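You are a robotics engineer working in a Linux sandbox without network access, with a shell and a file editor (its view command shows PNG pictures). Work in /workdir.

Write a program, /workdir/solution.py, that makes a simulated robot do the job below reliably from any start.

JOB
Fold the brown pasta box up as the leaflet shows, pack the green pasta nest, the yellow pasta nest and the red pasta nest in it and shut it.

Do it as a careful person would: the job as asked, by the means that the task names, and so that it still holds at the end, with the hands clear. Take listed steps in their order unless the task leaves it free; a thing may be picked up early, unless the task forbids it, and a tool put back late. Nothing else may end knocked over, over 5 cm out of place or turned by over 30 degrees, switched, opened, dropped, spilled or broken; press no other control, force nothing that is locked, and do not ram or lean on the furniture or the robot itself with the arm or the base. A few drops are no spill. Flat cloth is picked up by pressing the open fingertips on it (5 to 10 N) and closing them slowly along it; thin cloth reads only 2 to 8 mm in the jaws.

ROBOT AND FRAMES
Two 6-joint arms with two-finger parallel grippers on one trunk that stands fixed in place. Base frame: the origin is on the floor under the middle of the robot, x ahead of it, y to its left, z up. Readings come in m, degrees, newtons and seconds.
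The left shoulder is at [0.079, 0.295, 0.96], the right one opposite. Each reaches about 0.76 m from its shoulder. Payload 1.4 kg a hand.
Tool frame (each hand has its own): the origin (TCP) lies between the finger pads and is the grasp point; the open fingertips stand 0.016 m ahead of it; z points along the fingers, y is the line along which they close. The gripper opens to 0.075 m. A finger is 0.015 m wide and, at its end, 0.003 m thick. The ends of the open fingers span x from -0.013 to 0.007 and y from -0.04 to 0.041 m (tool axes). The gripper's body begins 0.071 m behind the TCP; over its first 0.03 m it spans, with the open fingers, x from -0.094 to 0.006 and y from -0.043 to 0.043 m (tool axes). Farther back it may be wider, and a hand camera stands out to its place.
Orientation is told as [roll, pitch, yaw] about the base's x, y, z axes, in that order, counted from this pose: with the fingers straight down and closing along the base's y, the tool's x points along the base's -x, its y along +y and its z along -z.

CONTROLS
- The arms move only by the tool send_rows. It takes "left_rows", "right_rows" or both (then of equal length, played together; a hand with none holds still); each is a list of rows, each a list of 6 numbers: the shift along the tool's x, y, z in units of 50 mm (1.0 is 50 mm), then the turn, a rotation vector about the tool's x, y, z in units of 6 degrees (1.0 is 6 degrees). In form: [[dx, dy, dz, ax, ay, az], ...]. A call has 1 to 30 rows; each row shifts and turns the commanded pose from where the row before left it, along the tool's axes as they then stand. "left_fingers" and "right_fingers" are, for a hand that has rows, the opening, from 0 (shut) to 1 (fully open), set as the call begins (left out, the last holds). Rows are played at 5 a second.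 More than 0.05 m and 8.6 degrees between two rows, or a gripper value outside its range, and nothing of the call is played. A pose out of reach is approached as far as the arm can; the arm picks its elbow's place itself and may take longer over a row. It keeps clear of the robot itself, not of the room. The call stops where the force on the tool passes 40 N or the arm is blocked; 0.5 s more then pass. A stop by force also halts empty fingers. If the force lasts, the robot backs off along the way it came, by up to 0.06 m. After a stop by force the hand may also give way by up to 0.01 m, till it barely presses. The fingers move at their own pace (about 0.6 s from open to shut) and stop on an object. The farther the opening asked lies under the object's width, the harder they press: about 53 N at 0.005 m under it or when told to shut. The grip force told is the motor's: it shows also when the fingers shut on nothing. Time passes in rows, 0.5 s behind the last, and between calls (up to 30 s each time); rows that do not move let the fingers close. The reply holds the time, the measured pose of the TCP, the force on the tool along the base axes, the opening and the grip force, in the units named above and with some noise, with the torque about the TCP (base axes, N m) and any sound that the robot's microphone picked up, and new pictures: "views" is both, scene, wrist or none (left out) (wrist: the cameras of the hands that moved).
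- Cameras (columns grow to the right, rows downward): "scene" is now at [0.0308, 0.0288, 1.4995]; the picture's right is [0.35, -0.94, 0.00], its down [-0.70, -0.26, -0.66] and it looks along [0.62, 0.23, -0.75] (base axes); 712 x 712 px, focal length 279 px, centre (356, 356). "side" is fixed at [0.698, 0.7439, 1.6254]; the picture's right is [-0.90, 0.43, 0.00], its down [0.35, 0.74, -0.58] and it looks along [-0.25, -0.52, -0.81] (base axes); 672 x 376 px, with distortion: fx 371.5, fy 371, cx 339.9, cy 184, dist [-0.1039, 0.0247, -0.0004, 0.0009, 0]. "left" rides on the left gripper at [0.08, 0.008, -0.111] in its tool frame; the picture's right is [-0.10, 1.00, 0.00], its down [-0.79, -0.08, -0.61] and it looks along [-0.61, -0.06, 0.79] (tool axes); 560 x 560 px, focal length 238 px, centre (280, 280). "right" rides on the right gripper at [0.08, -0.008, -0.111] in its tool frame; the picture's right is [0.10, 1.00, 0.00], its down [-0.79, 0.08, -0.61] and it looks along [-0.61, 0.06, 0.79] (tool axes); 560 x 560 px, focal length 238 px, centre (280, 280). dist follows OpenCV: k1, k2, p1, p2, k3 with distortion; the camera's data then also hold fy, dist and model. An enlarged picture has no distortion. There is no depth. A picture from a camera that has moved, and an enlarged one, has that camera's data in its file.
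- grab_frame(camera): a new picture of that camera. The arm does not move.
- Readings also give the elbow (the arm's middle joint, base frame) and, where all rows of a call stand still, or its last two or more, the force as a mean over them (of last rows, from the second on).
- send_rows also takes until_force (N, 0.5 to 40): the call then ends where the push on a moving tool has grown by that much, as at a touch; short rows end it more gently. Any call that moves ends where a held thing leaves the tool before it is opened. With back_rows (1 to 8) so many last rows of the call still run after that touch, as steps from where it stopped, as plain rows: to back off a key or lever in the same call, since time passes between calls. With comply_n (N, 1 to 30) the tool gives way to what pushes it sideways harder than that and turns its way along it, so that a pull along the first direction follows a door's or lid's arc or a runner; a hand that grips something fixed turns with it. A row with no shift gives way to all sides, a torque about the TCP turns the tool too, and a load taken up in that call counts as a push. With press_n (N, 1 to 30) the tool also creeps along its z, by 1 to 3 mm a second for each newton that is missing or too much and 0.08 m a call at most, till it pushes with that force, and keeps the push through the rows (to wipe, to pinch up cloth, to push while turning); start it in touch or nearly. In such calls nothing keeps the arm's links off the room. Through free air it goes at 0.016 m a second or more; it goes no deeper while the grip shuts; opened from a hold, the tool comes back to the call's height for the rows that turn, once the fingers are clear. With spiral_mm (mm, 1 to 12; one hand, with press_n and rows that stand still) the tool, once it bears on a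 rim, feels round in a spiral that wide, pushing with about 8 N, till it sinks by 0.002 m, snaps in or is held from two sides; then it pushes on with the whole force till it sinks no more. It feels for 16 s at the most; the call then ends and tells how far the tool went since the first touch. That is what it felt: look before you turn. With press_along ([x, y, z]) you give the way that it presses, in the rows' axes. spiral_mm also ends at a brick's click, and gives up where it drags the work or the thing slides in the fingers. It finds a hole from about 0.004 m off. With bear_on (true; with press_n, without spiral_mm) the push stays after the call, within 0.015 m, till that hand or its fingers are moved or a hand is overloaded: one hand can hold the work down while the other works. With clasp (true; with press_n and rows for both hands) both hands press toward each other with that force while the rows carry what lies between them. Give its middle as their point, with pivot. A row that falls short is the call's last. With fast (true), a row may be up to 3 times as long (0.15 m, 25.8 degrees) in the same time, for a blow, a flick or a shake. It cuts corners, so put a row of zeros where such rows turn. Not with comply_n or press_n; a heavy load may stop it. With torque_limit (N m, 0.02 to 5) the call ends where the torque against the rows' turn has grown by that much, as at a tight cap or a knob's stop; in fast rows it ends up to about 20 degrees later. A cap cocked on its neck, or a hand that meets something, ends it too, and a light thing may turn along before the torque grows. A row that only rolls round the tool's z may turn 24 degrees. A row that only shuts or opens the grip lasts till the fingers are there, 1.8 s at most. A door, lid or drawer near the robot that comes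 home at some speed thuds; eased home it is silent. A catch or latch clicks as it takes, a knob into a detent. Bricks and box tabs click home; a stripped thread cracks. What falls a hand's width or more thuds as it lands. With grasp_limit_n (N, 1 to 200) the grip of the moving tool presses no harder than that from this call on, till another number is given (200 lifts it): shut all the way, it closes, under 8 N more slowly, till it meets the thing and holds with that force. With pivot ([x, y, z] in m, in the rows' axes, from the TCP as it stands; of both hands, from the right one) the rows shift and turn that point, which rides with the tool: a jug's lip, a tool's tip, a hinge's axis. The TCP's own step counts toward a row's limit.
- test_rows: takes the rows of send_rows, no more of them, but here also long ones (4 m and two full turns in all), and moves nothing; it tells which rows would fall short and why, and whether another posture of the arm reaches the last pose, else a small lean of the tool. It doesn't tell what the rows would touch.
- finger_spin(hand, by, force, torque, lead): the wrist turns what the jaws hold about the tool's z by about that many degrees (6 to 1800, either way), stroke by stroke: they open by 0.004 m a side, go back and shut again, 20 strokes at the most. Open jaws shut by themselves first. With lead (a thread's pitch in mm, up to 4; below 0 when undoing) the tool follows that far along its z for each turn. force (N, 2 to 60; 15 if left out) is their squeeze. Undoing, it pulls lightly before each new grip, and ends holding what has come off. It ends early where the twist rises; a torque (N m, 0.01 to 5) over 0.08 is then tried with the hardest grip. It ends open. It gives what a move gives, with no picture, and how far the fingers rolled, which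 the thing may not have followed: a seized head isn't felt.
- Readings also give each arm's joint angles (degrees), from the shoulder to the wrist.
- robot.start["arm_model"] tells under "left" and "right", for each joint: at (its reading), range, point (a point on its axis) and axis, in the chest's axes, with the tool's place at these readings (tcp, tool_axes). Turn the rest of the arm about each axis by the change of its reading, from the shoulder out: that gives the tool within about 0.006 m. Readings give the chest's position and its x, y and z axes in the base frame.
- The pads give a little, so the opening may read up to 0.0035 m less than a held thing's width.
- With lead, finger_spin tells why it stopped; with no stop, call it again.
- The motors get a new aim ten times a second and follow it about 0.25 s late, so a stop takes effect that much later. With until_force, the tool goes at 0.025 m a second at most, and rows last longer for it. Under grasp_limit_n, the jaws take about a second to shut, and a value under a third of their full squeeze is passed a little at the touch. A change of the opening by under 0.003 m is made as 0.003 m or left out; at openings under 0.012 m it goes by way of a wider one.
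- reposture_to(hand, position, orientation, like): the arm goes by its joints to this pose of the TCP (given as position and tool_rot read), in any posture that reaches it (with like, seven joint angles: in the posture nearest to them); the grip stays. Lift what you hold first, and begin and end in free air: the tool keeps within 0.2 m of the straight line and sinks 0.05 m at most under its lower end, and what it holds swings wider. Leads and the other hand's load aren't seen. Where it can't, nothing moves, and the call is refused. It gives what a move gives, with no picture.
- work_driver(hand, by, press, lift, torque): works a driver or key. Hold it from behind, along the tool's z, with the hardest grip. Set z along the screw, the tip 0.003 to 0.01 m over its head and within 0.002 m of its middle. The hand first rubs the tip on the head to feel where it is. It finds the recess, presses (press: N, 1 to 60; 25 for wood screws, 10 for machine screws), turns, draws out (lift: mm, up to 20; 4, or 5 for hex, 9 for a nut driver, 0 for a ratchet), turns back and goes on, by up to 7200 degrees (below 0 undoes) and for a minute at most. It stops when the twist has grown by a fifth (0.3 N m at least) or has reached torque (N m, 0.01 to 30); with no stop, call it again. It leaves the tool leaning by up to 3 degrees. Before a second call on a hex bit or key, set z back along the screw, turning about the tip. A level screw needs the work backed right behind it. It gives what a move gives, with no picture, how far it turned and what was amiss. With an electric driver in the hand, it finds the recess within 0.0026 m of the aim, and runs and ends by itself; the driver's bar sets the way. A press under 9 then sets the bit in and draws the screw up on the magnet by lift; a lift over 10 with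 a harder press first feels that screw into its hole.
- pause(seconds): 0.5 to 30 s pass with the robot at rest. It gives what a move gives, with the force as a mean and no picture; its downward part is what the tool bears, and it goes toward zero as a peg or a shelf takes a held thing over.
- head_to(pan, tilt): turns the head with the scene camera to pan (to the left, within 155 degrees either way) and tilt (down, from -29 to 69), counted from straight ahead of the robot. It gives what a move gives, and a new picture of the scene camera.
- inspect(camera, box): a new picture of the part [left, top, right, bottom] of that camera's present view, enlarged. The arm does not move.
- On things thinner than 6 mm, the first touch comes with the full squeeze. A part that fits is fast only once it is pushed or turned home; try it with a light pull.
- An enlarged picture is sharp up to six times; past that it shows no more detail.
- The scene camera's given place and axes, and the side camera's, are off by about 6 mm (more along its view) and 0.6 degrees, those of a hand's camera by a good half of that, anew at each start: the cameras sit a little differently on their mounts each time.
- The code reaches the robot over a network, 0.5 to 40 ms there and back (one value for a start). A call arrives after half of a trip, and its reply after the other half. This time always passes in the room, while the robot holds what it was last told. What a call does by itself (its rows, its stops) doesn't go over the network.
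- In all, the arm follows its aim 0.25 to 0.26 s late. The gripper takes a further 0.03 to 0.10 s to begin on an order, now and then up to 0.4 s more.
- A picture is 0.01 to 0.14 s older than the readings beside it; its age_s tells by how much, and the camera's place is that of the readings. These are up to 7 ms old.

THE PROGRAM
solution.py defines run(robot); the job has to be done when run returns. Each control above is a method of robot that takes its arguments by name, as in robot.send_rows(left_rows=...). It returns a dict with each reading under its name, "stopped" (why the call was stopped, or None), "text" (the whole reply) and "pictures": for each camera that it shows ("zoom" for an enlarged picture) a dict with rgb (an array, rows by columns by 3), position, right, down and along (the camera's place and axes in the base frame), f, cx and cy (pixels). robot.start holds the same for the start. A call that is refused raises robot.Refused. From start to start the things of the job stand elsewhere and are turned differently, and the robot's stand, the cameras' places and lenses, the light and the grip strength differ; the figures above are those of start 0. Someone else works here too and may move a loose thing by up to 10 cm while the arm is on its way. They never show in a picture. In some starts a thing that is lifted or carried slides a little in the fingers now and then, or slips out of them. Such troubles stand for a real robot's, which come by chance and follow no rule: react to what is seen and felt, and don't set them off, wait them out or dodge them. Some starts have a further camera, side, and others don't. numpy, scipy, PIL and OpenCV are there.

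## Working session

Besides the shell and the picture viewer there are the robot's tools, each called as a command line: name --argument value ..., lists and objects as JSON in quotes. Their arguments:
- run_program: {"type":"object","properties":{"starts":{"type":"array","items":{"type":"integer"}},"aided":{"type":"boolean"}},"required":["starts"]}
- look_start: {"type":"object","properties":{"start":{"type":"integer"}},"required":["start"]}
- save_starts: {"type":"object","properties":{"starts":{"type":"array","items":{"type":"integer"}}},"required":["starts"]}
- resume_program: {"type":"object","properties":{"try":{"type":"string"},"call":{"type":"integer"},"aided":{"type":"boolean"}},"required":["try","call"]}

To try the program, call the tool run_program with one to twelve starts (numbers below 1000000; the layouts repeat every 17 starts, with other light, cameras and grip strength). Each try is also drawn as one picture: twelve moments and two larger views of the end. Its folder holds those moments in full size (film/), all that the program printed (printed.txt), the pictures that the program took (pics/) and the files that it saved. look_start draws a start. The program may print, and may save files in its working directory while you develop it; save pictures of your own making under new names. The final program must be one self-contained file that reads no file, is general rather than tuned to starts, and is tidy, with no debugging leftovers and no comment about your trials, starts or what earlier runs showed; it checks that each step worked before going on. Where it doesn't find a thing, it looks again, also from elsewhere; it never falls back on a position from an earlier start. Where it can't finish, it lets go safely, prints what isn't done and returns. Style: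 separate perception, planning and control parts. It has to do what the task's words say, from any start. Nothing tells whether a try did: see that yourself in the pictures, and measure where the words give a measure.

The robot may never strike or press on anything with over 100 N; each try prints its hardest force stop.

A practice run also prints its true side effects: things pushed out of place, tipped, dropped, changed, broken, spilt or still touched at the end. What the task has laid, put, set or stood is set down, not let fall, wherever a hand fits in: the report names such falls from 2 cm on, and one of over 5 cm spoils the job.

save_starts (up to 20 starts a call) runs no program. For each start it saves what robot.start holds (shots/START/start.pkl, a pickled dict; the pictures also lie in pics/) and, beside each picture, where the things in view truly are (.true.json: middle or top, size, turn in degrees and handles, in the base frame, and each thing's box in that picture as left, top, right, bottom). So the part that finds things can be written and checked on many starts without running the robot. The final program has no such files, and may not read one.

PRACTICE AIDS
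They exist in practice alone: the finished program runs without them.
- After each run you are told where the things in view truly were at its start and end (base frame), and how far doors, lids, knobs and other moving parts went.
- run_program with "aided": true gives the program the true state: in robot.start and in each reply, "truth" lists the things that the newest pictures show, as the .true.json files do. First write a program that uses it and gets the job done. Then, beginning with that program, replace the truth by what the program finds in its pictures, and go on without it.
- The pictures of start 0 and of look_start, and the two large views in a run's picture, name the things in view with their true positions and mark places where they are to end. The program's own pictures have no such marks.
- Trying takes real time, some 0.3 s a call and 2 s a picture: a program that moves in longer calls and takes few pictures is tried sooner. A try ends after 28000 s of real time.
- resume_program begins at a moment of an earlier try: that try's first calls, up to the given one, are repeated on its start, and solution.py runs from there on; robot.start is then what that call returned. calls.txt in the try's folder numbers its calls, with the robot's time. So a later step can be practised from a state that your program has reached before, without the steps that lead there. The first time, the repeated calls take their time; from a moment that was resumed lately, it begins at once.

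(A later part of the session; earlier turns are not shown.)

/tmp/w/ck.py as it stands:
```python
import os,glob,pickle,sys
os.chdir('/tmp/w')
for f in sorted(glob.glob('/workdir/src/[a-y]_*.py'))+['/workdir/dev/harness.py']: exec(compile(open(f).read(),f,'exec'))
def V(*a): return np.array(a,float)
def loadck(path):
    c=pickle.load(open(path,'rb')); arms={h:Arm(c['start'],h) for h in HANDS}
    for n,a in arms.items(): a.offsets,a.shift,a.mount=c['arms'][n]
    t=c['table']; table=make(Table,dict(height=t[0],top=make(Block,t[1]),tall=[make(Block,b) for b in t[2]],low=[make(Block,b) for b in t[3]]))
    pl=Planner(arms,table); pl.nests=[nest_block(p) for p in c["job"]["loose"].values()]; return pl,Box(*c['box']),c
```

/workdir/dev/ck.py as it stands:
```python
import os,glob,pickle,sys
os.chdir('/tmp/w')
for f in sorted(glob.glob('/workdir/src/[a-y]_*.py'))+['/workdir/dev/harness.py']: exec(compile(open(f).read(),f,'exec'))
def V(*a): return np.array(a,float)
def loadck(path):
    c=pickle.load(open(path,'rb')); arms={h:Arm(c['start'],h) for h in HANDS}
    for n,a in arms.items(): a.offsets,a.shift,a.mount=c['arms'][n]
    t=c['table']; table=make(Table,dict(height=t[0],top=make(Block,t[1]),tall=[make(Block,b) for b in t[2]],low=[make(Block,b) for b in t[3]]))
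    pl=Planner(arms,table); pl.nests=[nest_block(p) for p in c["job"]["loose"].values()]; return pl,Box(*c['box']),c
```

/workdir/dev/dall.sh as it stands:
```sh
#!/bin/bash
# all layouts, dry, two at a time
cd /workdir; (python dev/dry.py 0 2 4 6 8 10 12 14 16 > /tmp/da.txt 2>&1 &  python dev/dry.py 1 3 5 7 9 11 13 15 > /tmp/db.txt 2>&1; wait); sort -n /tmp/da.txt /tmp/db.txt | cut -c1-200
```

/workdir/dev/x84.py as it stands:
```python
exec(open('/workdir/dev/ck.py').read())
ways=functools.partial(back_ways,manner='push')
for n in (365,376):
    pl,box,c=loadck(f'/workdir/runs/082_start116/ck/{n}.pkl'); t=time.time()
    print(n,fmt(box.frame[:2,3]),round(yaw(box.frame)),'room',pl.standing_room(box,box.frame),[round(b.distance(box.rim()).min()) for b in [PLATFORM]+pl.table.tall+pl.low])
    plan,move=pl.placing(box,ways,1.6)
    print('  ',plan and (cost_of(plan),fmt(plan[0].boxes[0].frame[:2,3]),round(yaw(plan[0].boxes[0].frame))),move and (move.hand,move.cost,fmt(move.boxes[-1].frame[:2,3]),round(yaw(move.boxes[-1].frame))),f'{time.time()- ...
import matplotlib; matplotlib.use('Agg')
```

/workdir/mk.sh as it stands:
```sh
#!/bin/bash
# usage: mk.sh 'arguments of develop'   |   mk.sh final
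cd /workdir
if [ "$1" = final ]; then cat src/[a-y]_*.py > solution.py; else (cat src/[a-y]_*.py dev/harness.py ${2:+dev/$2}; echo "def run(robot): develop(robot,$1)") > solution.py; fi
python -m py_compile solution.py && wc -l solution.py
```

```bash
cd /workdir && sed -i '$d' dev/x84.py && ./mk.sh 'truth=False,resume="/workdir/runs/082_start116/ck/365.pkl"' && cat w.sh v.sh
```

```text
2626 solution.py
#!/bin/bash
# w.sh RUN : one line per step (plans made, mishaps, repairs, end angles)
python - "$@" <<'P'
import sys,re,glob
for d in sorted(sum((glob.glob(f'/workdir/runs/{a}') for a in sys.argv[1:]),[])):
    out=[]; print('#',d.split('/')[-1])
    for l in open(d+'/log.txt'):
        s=l.strip()
        if l.startswith('=='): out.append(' |'+s.split()[1]+':')
        elif s.startswith('PLAN'): out.append(' '+'+'.join(m[:2] for m in re.findall(r'(\w+):[lr]',s) if m!='hold'))
        elif s.startswith('MISHAP'): out.append('!('+s[7:45]+')')
        elif s.startswith(('REPAIR','LOST','TROUBLE','CRASH','DONE')): out.append(' <'+s[:60]+'>')
        elif s.startswith('STOP') and 'left the tool' not in s: out.append('*')
        elif s.startswith('LOOK'):
            b=re.search(r'\[(.*?)\]',s).group(1); big=[x for x in b.split() if abs(float(x.split('=')[1]))>7]
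            if big: out.append('['+','.join(big)+']')
    print(''.join(out))
P
#!/bin/bash
# v.sh RUN : short view of a log
grep -v '^     \.' /workdir/runs/$1/log.txt | grep -v '^     [a-z]*$' | grep -v check | sed 's/ z([^ ]*//g; s/ err [^ ]*//; s/ cpu [0-9]*//' | cut -c1-${2:-130}
```

resume_program --try "082_start116" --call 365 --aided true

```text
start 116: the program ran to its end; ended at 1328 s after 249 calls; force stops 0; side effects: none; picture: runs/085_start116/film.png
truly, at the start (base frame, m): brown pasta box middle [0.286, 0.175, 0.751], turned 45.0 degrees; green pasta nest middle [0.429, -0.101, 0.771], turned -59.0 degrees; brown pasta box inside top [0.285, 0.176, 0.753], turned 45.0 degrees; yellow pasta nest middle [0.506, -0.055, 0.771], turned -9.0 degrees; red pasta nest middle [0.583, -0.008, 0.771], turned 41.0 degrees; brown pasta box left front ear middle [0.277, 0.021, 0.751], turned to -0.0 degrees (shut 90.0, open 0.0); brown pasta box inner wall middle [0.396, 0.065, 0.751], turned to 0.0 degrees (shut 90.0, open 0.0); pasta board middle [0.506, -0.055, 0.754], turned -59.0 degrees; brown pasta box front wall middle [0.357, 0.104, 0.751], turned to -0.0 degrees (shut 90.0, open 0.0); brown pasta box wall top middle [0.377, 0.084, 0.751], turned to -0.0 degrees (shut 90.0, open 0.0); brown pasta box left side middle [0.204, 0.093, 0.751], turned to 0.0 degrees (shut 90.0, open 0.0); brown pasta box back wall middle [0.215, 0.246, 0.751], turned to -0.0 degrees (shut 90.0, open 0.0); brown pasta box right side middle [0.368, 0.257, 0.751], turned to 0.0 degrees (shut 90.0, open 0.0); brown pasta box right front ear middle [0.44, 0.184, 0.751], turned to -0.0 degrees (shut 90.0, open 0.0); brown pasta box left back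 ear middle [0.134, 0.164, 0.751], turned to 0.0 degrees (shut 90.0, open 0.0); brown pasta box right back ear middle [0.297, 0.327, 0.751], turned to 0.0 degrees (shut 90.0, open 0.0)
truly, at the end (base frame, m): brown pasta box middle [0.458, 0.161, 0.751], turned 34.0 degrees; green pasta nest middle [0.506, 0.174, 0.765], turned -73.0 degrees; brown pasta box inside top [0.457, 0.163, 0.753], turned 34.0 degrees; yellow pasta nest middle [0.44, 0.193, 0.765], turned -5.0 degrees; red pasta nest middle [0.426, 0.12, 0.765], turned 28.0 degrees; box leaflet middle [0.381, 0.572, 0.883], turned -40.0 degrees; brown pasta box back wall middle [0.414, 0.226, 0.776], turned to 87.6 degrees (shut 90.0, open 0.0); brown pasta box right back ear middle [0.471, 0.258, 0.776], turned to 90.2 degrees (shut 90.0, open 0.0); brown pasta box left back ear middle [0.363, 0.186, 0.776], turned to 90.2 degrees (shut 90.0, open 0.0); brown pasta box lid middle [0.454, 0.167, 0.796], turned to 95.0 degrees (shut 90.0, open 0.0); brown pasta box right lid wing middle [0.528, 0.214, 0.778], turned to 89.0 degrees (shut 90.0, open 0.0); brown pasta box left lid wing middle [0.384, 0.117, 0.778], turned to 92.8 degrees (shut 90.0, open 0.0); brown pasta box right side middle [0.534, 0.213, 0.776], turned to 89.7 degrees (shut 90.0, open 0.0); brown pasta box left side middle [0.382, 0.11, 0.776], turned to 89.7 degrees (shut 90.0, open 0.0); brown pasta box wall top middle [0.499, 0.1, 0.8], turned to 81.3 degrees (shut 90.0, open 0.0); brown pasta box lid flap middle [0.494, 0.107, 0.773], turned to 84.7 degrees (shut 90.0, open 0.0)
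truly, parts that move: brown pasta box left front ear turns from 90 (shut) to 0 (open) degrees: -0 at the start, -2.4 to 136.9 on the way, 89.6 at the end; brown pasta box inner wall turns from 90 (shut) to 0 (open) degrees: 0 at the start, -1.5 to 109.7 on the way, 97.7 at the end; brown pasta box front wall turns from 90 (shut) to 0 (open) degrees: -0 at the start, -0 to 94.3 on the way, 89.5 at the end; brown pasta box wall top turns from 90 (shut) to 0 (open) degrees: -0 at the start, -0 to 102.7 on the way, 81.3 at the end; brown pasta box left side turns from 90 (shut) to 0 (open) degrees: 0 at the start, 0 to 135.6 on the way, 89.7 at the end; brown pasta box back wall turns from 90 (shut) to 0 (open) degrees: -0 at the start, -0.1 to 90.6 on the way, 87.6 at the end; brown pasta box right side turns from 90 (shut) to 0 (open) degrees: 0 at the start, 0 to 136 on the way, 89.7 at the end; brown pasta box right front ear turns from 90 (shut) to 0 (open) degrees: -0 at the start, -3.1 to 134.8 on the way, 89.6 at the end
```

```bash
cd /workdir && ./w.sh '085*' && ./v.sh 085_start116 | head -70
```

```text
# 085_start116
 |8: lu lu pu la |9: lu lu nu+pu+se |10: nu+pu+se |11: pu |12: lu se |13: ca |14: ca |15: ca |16: lu sh[P=-29] <DONE t=1327 cpu=84 mem=421>
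== 8 the back wall t=790 mem=99
  PLAN lug:l0.0 471,124 39
  LOOK #376 t=816 q=0.39 l6/0.36 r15/0.40 @471,130,41 []: L=89 R=89 lf=89 rf=89 lb=91 rb=90 F=89 T=81 I=98 P=26 stale lf rf F T I
  PLAN lug:l0.0 446,105 31
  LOOK #387 t=844 q=0.40 l8/0.39 r14/0.40 @452,109,31 []: L=89 R=89 lf=89 rf=89 lb=91 rb=90 F=89 T=81 I=98 P=26 stale lf rf F T I
  PLAN hold:r1.0 push:l1.0
  LOOK #401 t=885 q=0.35 l7/0.38 r13/0.36 @452,110,31 []: L=89 R=89 lf=89 rf=89 lb=91 rb=90 F=89 T=80 I=99 B=39 D=6 P=27 stale lf 
  PLAN hold:r0.3 lay:l0.0
  LOOK #413 t=914 q=0.39 l6/0.41 r14/0.37 @452,110,31 []: L=89 R=89 lf=89 rf=89 lb=91 rb=90 F=89 T=80 I=98 B=3 D=3 P=27 stale lf r
== 9 the left wing t=914 mem=412
  PLAN lug:l0.0 492,190 61
  LOOK #424 t=936 q=0.35 l8/0.30 r16/0.42 @496,190,61 []: L=89 R=89 lf=89 rf=89 lb=91 rb=90 F=90 T=82 I=99 B=4 D=3 P=27 stale lf r
  PLAN lug:l0.0 536,190 76
  LOOK #435 t=958 q=0.37 l8/0.32 r17/0.39 @535,191,76 [T=-3]: L=89 R=89 lf=89 rf=90 lb=91 rb=90 F=90 T=82 I=99 B=4 D=3 P=27 stale 
  PLAN hold:l0.4 nudge:r0.7 push:r0.0 set:r0.0
  LOOK #464 t=1020 q=0.37 l7/0.33 r16/0.38 @534,189,76 []: L=89 R=89 lf=89 rf=90 lb=91 rb=90 F=90 T=82 I=99 B=4 D=3 P=26 lw=94 sta
== 10 the right wing t=1020 mem=412
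  PLAN hold:r0.4 nudge:l0.0 push:l0.4 set:l0.4
  LOOK #487 t=1070 q=0.35 l7/0.34 r16/0.40 @534,189,76 []: L=89 R=89 lf=89 rf=90 lb=91 rb=90 F=90 T=82 I=99 B=5 D=3 P=26 lw=94 rw=
== 11 the flap t=1070 mem=421
  PLAN hold:r0.5 push:l0.9
  LOOK #499 t=1099 q=0.37 l8/0.32 r16/0.39 @535,189,76 [T=-3]: L=89 R=89 lf=89 rf=90 lb=91 rb=90 F=90 T=82 I=100 B=5 D=3 P=53 lw=9
== 12 raising the lid t=1099 mem=421
  PLAN lug:l0.0 455,149 46
  LOOK #510 t=1126 q=0.32 l6/0.32 r15/0.39 @458,153,47 []: L=89 R=89 lf=89 rf=89 lb=91 rb=90 F=89 T=82 I=100 B=5 D=3 P=53 lw=94 rw
  PLAN hold:r1.1 set:l0.7
  LOOK #524 t=1165 q=0.33 l5/0.40 r14/0.39 @458,153,47 []: L=89 R=89 lf=89 rf=89 lb=91 rb=90 F=89 T=82 I=100 B=43 D=7 P=53 lw=94 r
== 13 packing the green nest t=1165 mem=421
  PLAN carry:l0.3
    nest off [13.  -3.  16.8]
  LOOK #537 t=1194 q=0.34 l6/0.40 r15/0.39 @458,153,47 []: L=89 R=89 lf=89 rf=89 lb=91 rb=90 F=89 T=82 I=99 B=43 D=7 P=53 lw=94 rw
  NESTS #539 red 577,-14,755 yellow 500,-58,755 err -0,2,0; green 45,-13 err -2,1,-0;
== 14 packing the yellow nest t=1194 mem=421
  PLAN carry:l0.5
    nest off [ 9.  -5.  16.8]
  LOOK #552 t=1221 q=0.34 l6/0.40 r14/0.37 @458,153,47 []: L=89 R=89 lf=89 rf=89 lb=91 rb=90 F=88 T=82 I=99 B=43 D=7 P=53 lw=94 rw
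  NESTS #554 red 578,-14,755 green 45,-13 err -1,0,-0; yellow 1,38 err -2,-0,-0;
== 15 packing the red nest t=1221 mem=421
  PLAN carry:r0.5
    nest off [ 1.  -5.  16.8]
  LOOK #567 t=1248 q=0.34 l5/0.38 r14/0.38 @458,153,47 []: L=89 R=89 lf=89 rf=89 lb=91 rb=90 F=88 T=82 I=99 B=43 D=7 P=53 lw=94 rw
  NESTS #569 green 45,-13 yellow 1,38 err -2,-0,-0; red -51,-15 err -1,-2,-0;
== 16 shutting the lid t=1248 mem=421
  PLAN lug:l0.0 458,153 32
  LOOK #580 t=1270 q=0.35 l7/0.43 r14/0.36 @458,154,33 []: L=89 R=89 lf=89 rf=89 lb=91 rb=90 F=89 T=81 I=99 B=41 D=7 P=53 lw=94 rw
  PLAN shut:l0.4 hold:r0.4 hold:r0.5
    lid plan -84,113 seen -89,105 true -83,109 q=0.35
  LOOK #614 t=1327 q=0.40 l10/0.41 r14/0.38 @454,157,34 [lb=-3 T=-4 P=-29]: L=90 R=90 lf=89 rf=89 lb=90 rb=90 F=89 T=81 I=97 B=88 
DONE t=1327 cpu=84 mem=421
```

```bash
cd /workdir && timeout 575 dev/dall.sh
```

```text
(no output)
```

```bash
cd /workdir && pkill -f dev/dry.py; sort -n /tmp/da.txt /tmp/db.txt | cut -c1-200; ./mk.sh final && cp -r src dev/src_085; awk 'length>140' solution.py | wc -l; python -m pyflakes solution.py 2>&1 | head
```

```text
0 calls 383 real 71: [16 shutting the lid] DONE t=857 cpu=71 mem=144; 
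1 calls 352 real 44: [16 shutting the lid] DONE t=783 cpu=44 mem=144; 
2 calls 352 real 51: [16 shutting the lid] DONE t=769 cpu=121 mem=145; 
3 calls 344 real 45: [16 shutting the lid] DONE t=773 cpu=89 mem=146; 
4 calls 358 real 62: [16 shutting the lid] DONE t=797 cpu=183 mem=148; 
5 calls 357 real 52: [16 shutting the lid] DONE t=769 cpu=141 mem=148; 
6 calls 354 real 51: [16 shutting the lid] DONE t=784 cpu=234 mem=152; 
7 calls 355 real 53: [16 shutting the lid] DONE t=807 cpu=193 mem=150; 
8 calls 355 real 58: [5 the left back ear] MISHAP the left hand finds no way; [5 the left back ear] withdraw; [5 the left back ear] MISHAP the left hand finds no way; [5 the left back ear] withdraw; [
9 calls 330 real 31: [16 shutting the lid] DONE t=739 cpu=224 mem=150; 
10 calls 346 real 54: [16 shutting the lid] DONE t=763 cpu=345 mem=153; 
11 calls 343 real 46: [16 shutting the lid] DONE t=761 cpu=269 mem=153; 
12 calls 344 real 42: [16 shutting the lid] DONE t=751 cpu=386 mem=156; 
13 calls 366 real 50: [16 shutting the lid] DONE t=819 cpu=318 mem=155; 
14 calls 377 real 68: [16 shutting the lid] DONE t=823 cpu=454 mem=160; 
15 calls 369 real 85: [16 shutting the lid] DONE t=849 cpu=402 mem=157; 
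2479 solution.py
0
python3.13: No module named pyflakes
```

```bash
cd /workdir && (python dev/dry.py 16 & python dev/dry.py 8; wait) | cut -c1-420; md5sum solution.py
```

```text
8 calls 355 real 60: [5 the left back ear] MISHAP the left hand finds no way; [5 the left back ear] withdraw; [5 the left back ear] MISHAP the left hand finds no way; [5 the left back ear] withdraw; [16 shutting the lid] DONE t=772 cpu=60 mem=145; 
16 calls 334 real 144: [16 shutting the lid] DONE t=745 cpu=144 mem=145; 
1f451be8b43330e606aec81baf77a10c  solution.py
```

```bash
cd /workdir && cat src/g_rig.py src/h_hands.py
```

```text
# ======================================================================================
# Control: the motors
# ======================================================================================

FAST, STEADY, SLOW = 35.0, 12.0, 4.0


class Rig:
    """Moves the arms along paths of motor angles and keeps track of what they were told."""

    def __init__(self, robot):
        self.robot, self.reply = robot, robot.start
        self.arms = {hand: Arm(robot.start, hand) for hand in HANDS}
        self.clicks, self.astray = 0, set()
        self.aims = {hand: self.read(hand) for hand in HANDS}

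    def read(self, hand):
        return self.arms[hand].read_joints(self.reply)

    def joints(self, hand):
        return self.arms[hand].true_joints(self.read(hand), self.aims[hand])

    def tool(self, hand):
        return self.arms[hand].tool(self.joints(hand))

    def gap(self, hand):
        return self.reply[hand + '_finger_gap'] * 1000

    def outline(self, hand):
        arm, gap = self.arms[hand], self.gap(hand)
        return np.vstack([arm.outline(self.joints(hand), gap), arm.told_outline(self.aims[hand], gap)])

    def hear(self, reply):
        self.reply = reply
        self.clicks += reply['text'].count('click')

    def wait(self, seconds):
        self.hear(self.robot.pause(seconds=seconds))

    def resync(self):
        """After a move that fell short, the robot's aim is not quite known. In free air it can be set anew."""
        for hand in sorted(self.astray):
            tool = self.arms[hand].chain.forward(self.aims[hand])
            orientation = Rotation.from_matrix(tool[:3, :3] * [-1, 1, -1]).as_euler('xyz', degrees=True)
            with contextlib.suppress(self.robot.Refused):
                self.hear(self.robot.reposture_to(hand=hand, position=(tool[:3, 3] / 1000).tolist(), orientation=orientation.tolist(),
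                                                  like=list(self.reply[hand + '_joint angles'])))
                self.astray.remove(hand)

    def push(self, hand, spot):
        return self.arms[hand].push(self.read(hand), self.aims[hand], spot)

    def felt(self, hand):
        return np.linalg.norm(self.reply[hand + '_contact_force'])

    def _rows(self, paths, pace):
        """The hands' aims, in step with each other and about pace mm apart."""
        count = max(len(aims) for aims in paths.values())
        share = np.linspace(0, 1, 4 * count + 21)
        fine, cost = {}, 1e-9
        for hand, aims in paths.items():
            aims = np.vstack([self.aims[hand], aims])
            fine[hand] = resample(share, np.linspace(0, 1, len(aims)), aims)
            tools = self.arms[hand].chain.forward(fine[hand])
            steps = untwist(inverse(tools[:-1]) @ tools[1:])
            cost = np.maximum(cost, np.linalg.norm(steps[:, :3], axis=1) / pace)
            cost = np.maximum(cost, np.degrees(np.linalg.norm(steps[:, 3:], axis=1)) / min(7.5, 0.5 * pace))
        cost = np.r_[0, np.cumsum(cost)]
        marks = np.linspace(0, cost[-1], int(np.ceil(cost[-1])) + 1)[1:]
        return {hand: resample(marks, cost, aims) for hand, aims in fine.items()}

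    def play(self, paths, pace=STEADY, gaps=None, rest=0, **options):
        """Sends each hand in paths along its aims. Tells whether they ran to the end."""
        paths = self._rows({hand: np.atleast_2d(aims) for hand, aims in paths.items()}, pace)
        count = max(len(aims) for aims in paths.values()) + rest
        paths = {hand: aims[np.minimum(np.arange(count), len(aims) - 1)] for hand, aims in paths.items()}
        for first in range(0, count, 30):
            call = dict(options)
            for hand, aims in paths.items():
                tools = self.arms[hand].chain.forward(np.vstack([self.aims[hand], aims[first:first + 30]]))
                steps = untwist(inverse(tools[:-1]) @ tools[1:])
                call[hand + '_rows'] = (steps / np.r_[[50] * 3, [np.radians(6)] * 3]).tolist()
                if gaps and hand in gaps:
                    call[hand + '_fingers'] = float(np.clip(gaps[hand] / FULL_GAP, 0, 1))
            self.hear(self.robot.send_rows(**call))
            if not self.keep_track({hand: aims[first:first + 30] for hand, aims in paths.items()}, loaded=pace < FAST):
                return False
        return True

    def keep_track(self, played, loaded):
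        """Notes where a call has left the aims, and tells whether it ran to its end.

        A stop sets them to where the hands stand. A row that falls short is the call's last.
        """
        short = {hand: int(row) for hand, row in re.findall(r'(left|right) hand out of reach.*?row (\d+)', self.reply['text'])}
        for hand, aims in played.items():
            aims = [self.aims[hand], *aims][:min(short.values(), default=len(aims)) + 1]
            self.aims[hand] = aims[-1] if hand not in short else aims[-2] if loaded else self.read(hand)
        self.astray |= set(short)
        if self.reply['stopped']:
            self.aims, self.astray = {hand: self.read(hand) for hand in HANDS}, set(HANDS)
        return not (short or self.reply['stopped'])


# ======================================================================================
# Control: the strokes
# ======================================================================================

class Hands(Rig):
    """Makes the planned strokes, and the free moves between them, round the box as it is thought to be."""

    def __init__(self, robot):
        super().__init__(robot)
        self.planner = self.box = None
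        self.sink = None

    # Free moves

    def go(self, paths, pace=STEADY, gaps=None, **options):
        if not self.play(paths, pace, gaps, **options):
            raise Mishap(self.reply['stopped'] or 'a pose is out of reach')

    def jaws(self, hand, gap, force=200, rest=2):
        self.play({hand: self.aims[hand]}, gaps={hand: gap}, rest=rest, grasp_limit_n=force)

    def shift(self, hand, by, pace=STEADY):
        """Takes the load off the hand and moves it straight on."""
        arm, q = self.arms[hand], self.joints(hand)
        self.go({hand: arm.aim(np.array([q, arm.solve(pose(by) @ arm.tool(q))]))}, pace)

    def way(self, hand, goal, gap, beside):
        way = self.planner.route(hand, self.joints(hand), goal, max(gap, self.gap(hand)), self.box, beside)
        if way is None:
            raise Mishap(f'the {hand} hand finds no way')
        return way

    def travel(self, hand, goal, gap):
        way = self.way(hand, goal, gap, self.outline(other(hand)))
        self.go({hand: self.arms[hand].aim(way[1:])}, FAST, {hand: gap}, grasp_limit_n=200)

    def approach(self, stroke, by, gap=None):
        self.travel(stroke.hand, stroke.arm.solve(pose(by) @ stroke.tools[0]), gap or stroke.gap)

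    def park(self, posture=Arm.WATCH):
        """Takes both arms out of the head's view, at the same time if they keep well apart."""
        away = [hand for hand in HANDS if np.abs(self.joints(hand) - posture).max() > 0.05]
        away.sort(key=lambda hand: -self.tool(hand)[2, 3])
        ways, shares = {}, np.linspace(0, 1, 25)
        for hand in away:
            beside = self.arms[other(hand)].outline(posture, FULL_GAP) if ways else self.outline(other(hand))
            ways[hand] = self.way(hand, posture, 0, beside)
        swept = [self.arms[hand].outline(resample(shares, np.linspace(0, 1, len(way)), way), FULL_GAP) for hand, way in ways.items()]
        together = len(swept) == 2 and min(map(apart, *swept)) > 15
        for hands in [away] if together else [[hand] for hand in away]:
            self.go({hand: self.arms[hand].aim(ways[hand][1:]) for hand in hands}, FAST)
        self.resync()

    def withdraw(self):
        """Lets go of the card and lifts both hands off it, whatever they were at."""
        for hand in HANDS:
            arm, tool = self.arms[hand], self.tool(hand)
            if place(tool, TIP * Z)[2] < self.planner.table.height + 150:
                if 1.5 < self.gap(hand) < 60:
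                    self.jaws(hand, self.gap(hand) + 12)
                self.play({hand: arm.aim(np.array([arm.solve(pose(by) @ tool) for by in (4 * Z, 25 * Z - 30 * tool[:3, 2])]))})

    def retreat(self):
        """Gets the hands away from a stroke that has gone wrong, and parks them."""
        for _ in range(3):
            self.withdraw()
            with contextlib.suppress(Mishap):
                return self.park()
            self.resync()
        raise Trouble('the arms find no way out')

    # Strokes of one hand while the other holds the box

    def perform(self, plan, **looks):
        """Makes the strokes of a plan. Of the looks, check is called just before the first touch."""
        getattr(self, '_' + plan[0].manner)(*plan, **looks)

    def _hold(self, hold, *works, check):
        box, self.sink = self.box, None
        self.approach(hold, 10 * Z)
        check()
        self.go({hold.hand: np.vstack([hold.aims(0), hold.aims()[-1]])}, 6)
        for work in works:
            self.box = work.boxes[0]
            getattr(self, '_' + work.manner)(work, hold)
            self.box, box = self.box.folded(work.after), box.folded(work.after)
        self.go({hold.hand: np.vstack([hold.aims(0)[-1], hold.aims(0, 12 * Z)[::-1]])})
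        self.box = box

    def along(self, work, hold, steps, pace, load=1.0, shift=(0, 0, 0)):
        """Plays steps of a stroke, while the holding hand leans against its push."""
        steps = list(steps)
        against = COUNTER * load * work.forces[steps]
        self.go({work.hand: work.aims(load, shift + (self.sink or -1) * Z)[steps],
                 hold.hand: hold.arm.aim(hold.joints[[-1] * len(steps)], hold.forces[-1] + against, hold.spot)}, pace)

    def height(self, tool):
        """How far the shut fingertips stand above the table."""
        return place(tool, CORNERS)[:, 2].min() - self.box.frame[2, 3]

    def feel_table(self, work):
        """Sets the fingertips down before a stroke's start, and notes how much lower than thought they have to go."""
        down = self.height(work.tools[0]) * Z
        self.approach(work, 12 * work.entry + 12 * Z - down)
        self.go({work.hand: work.arm.aim(work.arm.solve(pose(11 * work.entry - down) @ work.tools[0]), -9 * Z, work.spot)}, SLOW)
        self.sink = np.clip(self.height(self.tool(work.hand)), -7, 5)

    def _lift(self, work, hold):
        """Sets the fingertips on the table, against the panel's edge, and lifts that by friction. Tells whether they held."""
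        hand, arm, out, last = work.hand, work.arm, work.entry, len(work.tools) - 1
        self.feel_table(work)
        self.go({hand: arm.aim(arm.solve(pose(self.sink * Z) @ work.tools[0]), -4 * Z - 8 * out, work.spot)}, SLOW)
        self.along(work, hold, [0], 8)
        start = place(self.tool(hand), work.spot)
        self.along(work, hold, range(1, last + 1), 6)
        short = work.points[-1] - work.points[0] - place(self.tool(hand), work.spot) + start
        held = short @ out < 15 or self.push(hand, work.spot) @ out < work.forces[-1] @ out / 2
        if held and short[2] > 3:
            self.along(work, hold, [last], SLOW, 1, min(short[2], 10) * Z)
        self.along(work, hold, [last], STEADY, 0, 12 * out)
        return held

    def _nudge(self, work, hold):
        """Each lift that slips off leaves the edge a little higher, and the next one has a better hold."""
        if not any(self._lift(work, hold) for _ in range(4)):
            raise Mishap('the fingers slip off the edge')

    def _push(self, work, hold, dwell=0):
        count = len(work.tools)
        if self.sink is None and self.height(work.tools[0]) < 7:
            self.feel_table(work)
        self.approach(work, 12 * work.entry + ((self.sink or -1) + 3) * Z)
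        self.along(work, hold, [0], 6, 0, 6 * work.entry)
        self.along(work, hold, range(count), 9 if dwell else 7)
        if dwell:
            self.wait(dwell)
        steps = np.arange(count - 2, count // 3 - 1, -1)
        self.along(work, hold, steps, 14, 0, np.linspace(12, 0, count)[:, None] * work.entry)

    def _set(self, work, hold):
        self._push(work, hold, 4)

    def _hoist(self, work, hold):
        hand, count = work.hand, len(work.tools)
        self.approach(work, -32 * work.tools[0, :3, 2])
        self.along(work, hold, [0], STEADY)
        self.jaws(hand, 0, 20, 5)
        self.along(work, hold, range(1, count), 7)
        self.wait(3)
        self.along(work, hold, range(count - 2, count // 2 - 1, -1), 9, 0)
        self.jaws(hand, work.gap)
        self.shift(hand, -35 * work.tools[count // 2, :3, 2])

    def _lay(self, work, hold):
        self.approach(work, 12 * Z)
        self.go({work.hand: work.aims()})
        self.wait(4)
        self.go({work.hand: work.aims(0, 8 * Z)[:1:-1]})

    def _roll(self, work, hold):
        """Rolls the inner wall over the ears, easing off where it sticks so that they slip back."""
        def gives(step):
            self.along(work, hold, [step], 6)
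            return self.push(work.hand, work.spot)[2] > -13

        self.approach(work, 10 * work.entry + 5 * Z)
        self.along(work, hold, range(4), 6)
        for _ in range(10):
            if all(map(gives, range(4, len(work.tools)))):
                return self.clamp(work, hold)
            self.along(work, hold, [3], 6, 0)
        self.along(work, hold, [2, 1, 0], STEADY, 0, 5 * Z)
        raise Mishap('the inner wall sticks')

    def _squeeze(self, work, hold):
        self.approach(work, 45 * Z)
        self.along(work, hold, [0], 8, 0)
        self.clamp(work, hold)

    def clamp(self, work, hold):
        """Squeezes the inner wall against the front wall, and wipes it down so that its tabs enter their slots.

        The tabs drag on the base, and go on a little with each new squeeze.
        """
        def aim(point, push=0):
            return arm.aim(arm.solve(held_at(point, work.tools[-1, :3, :3], lowest)), -push * Z, lowest)

        def grip(aims, gap, force):
            for _ in range(4):
                if self.play({hand: aims, hold.hand: hold.aims()[-1]}, SLOW, {hand: gap}, rest=3, grasp_limit_n=force):
                    return self.gap(hand)
                if 'left the tool' not in self.reply['text']:
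                    break
            raise Mishap('the fingers are blocked')

        hand, arm, frame, lowest = work.hand, work.arm, self.box.frame, work.spot * [1, 0, 1]
        foot = place(frame, (place(inverse(frame), work.points[-1])[0], -66, CARD))
        grip(self.aims[hand], 28, 200)
        grip(aim(foot, 5), 28, 200)
        foot = np.r_[(foot - 5 * frame[:3, 1])[:2], place(self.tool(hand), lowest)[2]]
        for _ in range(8):
            thickness = grip(aim(foot + 7 * Z), 0, 200)
            grip(aim(foot + 7 * Z), 0, 9)
            if thickness < 10.5:
                foot[:2] = place(self.tool(hand), lowest)[:2]
                grip(aim(foot, 18), 0, 9)
                grip(aim(foot + Z), 0, 3)
                break
        self.jaws(hand, 44)
        self.go({hand: aim(foot + (WALL + 14) * Z)})
        if thickness < 10.5:
            self.jaws(hand, 0)
            for push in (7, 18, 27):
                if self.clicks >= 2 or not self.play({hand: aim(foot + (WALL + 1) * Z, push)}, SLOW, rest=2):
                    break
        self.shift(hand, 30 * Z)

    # Strokes of one hand alone

    def _slide(self, stroke, check):
        self.approach(stroke, 30 * Z)
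        check()
        self.go({stroke.hand: np.vstack([stroke.aims(0)[0], stroke.aims()])}, 8)
        self.shift(stroke.hand, 14 * Z)
        self.box = stroke.boxes[-1]

    def _lug(self, stroke, check):
        hand = stroke.hand
        self.approach(stroke, -35 * stroke.tools[0, :3, 2])
        check()
        self.go({hand: stroke.aims()[0]})
        self.jaws(hand, 0, 12, 5)
        self.go({hand: stroke.aims()})
        self.box = stroke.boxes[-1].folded(stroke.after)
        self.jaws(hand, stroke.gap)
        self.shift(hand, -40 * stroke.tools[-1, :3, 2])

    def _carry(self, stroke, check):
        """Brings a nest into the box. Where the way is barred or the box is gone, it is brought back to where it stood."""
        hand, aims = stroke.hand, stroke.aims()
        self.approach(stroke, 40 * Z, FULL_GAP)
        check()
        self.go({hand: aims[[1, 0]]}, 8)
        self.jaws(hand, 0, 6, 8)
        if not self.holds_nest(hand):
            self.jaws(hand, FULL_GAP)
            raise Mishap('the fingers have missed the nest')
        try:
            self.go({hand: aims[1:-1]}, 16)
            check()
        except Mishap:
            if self.holds_nest(hand):
                reached = 1 + np.abs(aims[1:-1] - self.aims[hand]).max(1).argmin()
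                self.go({hand: aims[max(reached - 1, 1):0:-1]})
                self.set_down(stroke, stroke.tools[0])
            raise
        self.set_down(stroke, stroke.tools[-1])

    def holds_nest(self, hand):
        return abs(self.gap(hand) - 2 * NEST_RADIUS) < 12

    def set_down(self, stroke, tool):
        hand, arm = stroke.hand, stroke.arm
        above, low, down = arm.solve(pose(np.outer((45, 8, 0), Z)) @ tool)
        self.play({hand: np.array([arm.aim(low), arm.aim(down, -1.5 * Z, stroke.spot)])}, 6)
        self.jaws(hand, stroke.gap, rest=3)
        self.go({hand: arm.aim(np.array([low, above]))})

    # A stroke of both hands

    def lay_over(self, push, back):
        """Brings the lid ajar, while the other hand backs the box. It gives up before a jam can shove the box away."""
        for step in range(8):
            self.go({push.hand: push.aims()[step], back.hand: back.aims(0, extra=0.85 * COUNTER * push.forces[step])[0]}, 10)
            if self.push(push.hand, push.spot) @ unit(push.entry + Z) < -15 and self.felt(push.hand) > 15:
                self.go({push.hand: push.aims(0)[step::-1], back.hand: back.aims(0)[0]})
                raise Mishap('the wings are caught on the ears')

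    def _shut(self, push, back, tuck, check, gauge):
        """One hand lays the lid over and holds it ajar, while the other tucks the flap in. Then it presses the lid home.

        The gauge tells how much too low the flap's edge hangs, as the tucking hand sees it.
        """
        self.approach(back, 12 * back.entry)
        check()
        self.go({back.hand: back.aims(0)[0]}, SLOW)
        self.approach(push, 10 * push.entry - 5 * Z)
        self.lay_over(push, back)
        self.box = tuck.boxes[0]
        self.approach(tuck, 18 * tuck.entry)
        level, lag = 0.45 * gauge(tuck.hand) * Z, np.zeros(3)
        self.go({push.hand: push.aims(1, level)[7]}, SLOW)
        for step, pushed in zip((0, 1, 2, 3, 4, 5, 6, 6, 6, 6), (7, 7, 7, 7, 8, 9, 10, 10, 11, 12)):
            self.go({tuck.hand: tuck.aims(1, lag)[step], push.hand: push.aims(1, level, -0.7 * tuck.forces[step])[pushed]}, 6)
            lag = np.clip(lag + 0.7 * (tuck.points[step] - place(self.tool(tuck.hand), tuck.spot)), -10, 10)
        self.shift(tuck.hand, 30 * tuck.entry + 5 * Z)
        if place(self.tool(push.hand), push.spot)[2] > push.points[12, 2] + level[2] + 2:
            raise Mishap('the flap has come down on the wall')
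        self.go({push.hand: push.aims()[13:]}, SLOW)
        self.go({push.hand: push.arm.aim(push.joints[-1], -18 * Z, push.spot)}, SLOW, rest=15)
        self.shift(push.hand, 60 * Z + 30 * push.entry)
        self.box = self.box.folded(push.after)
```

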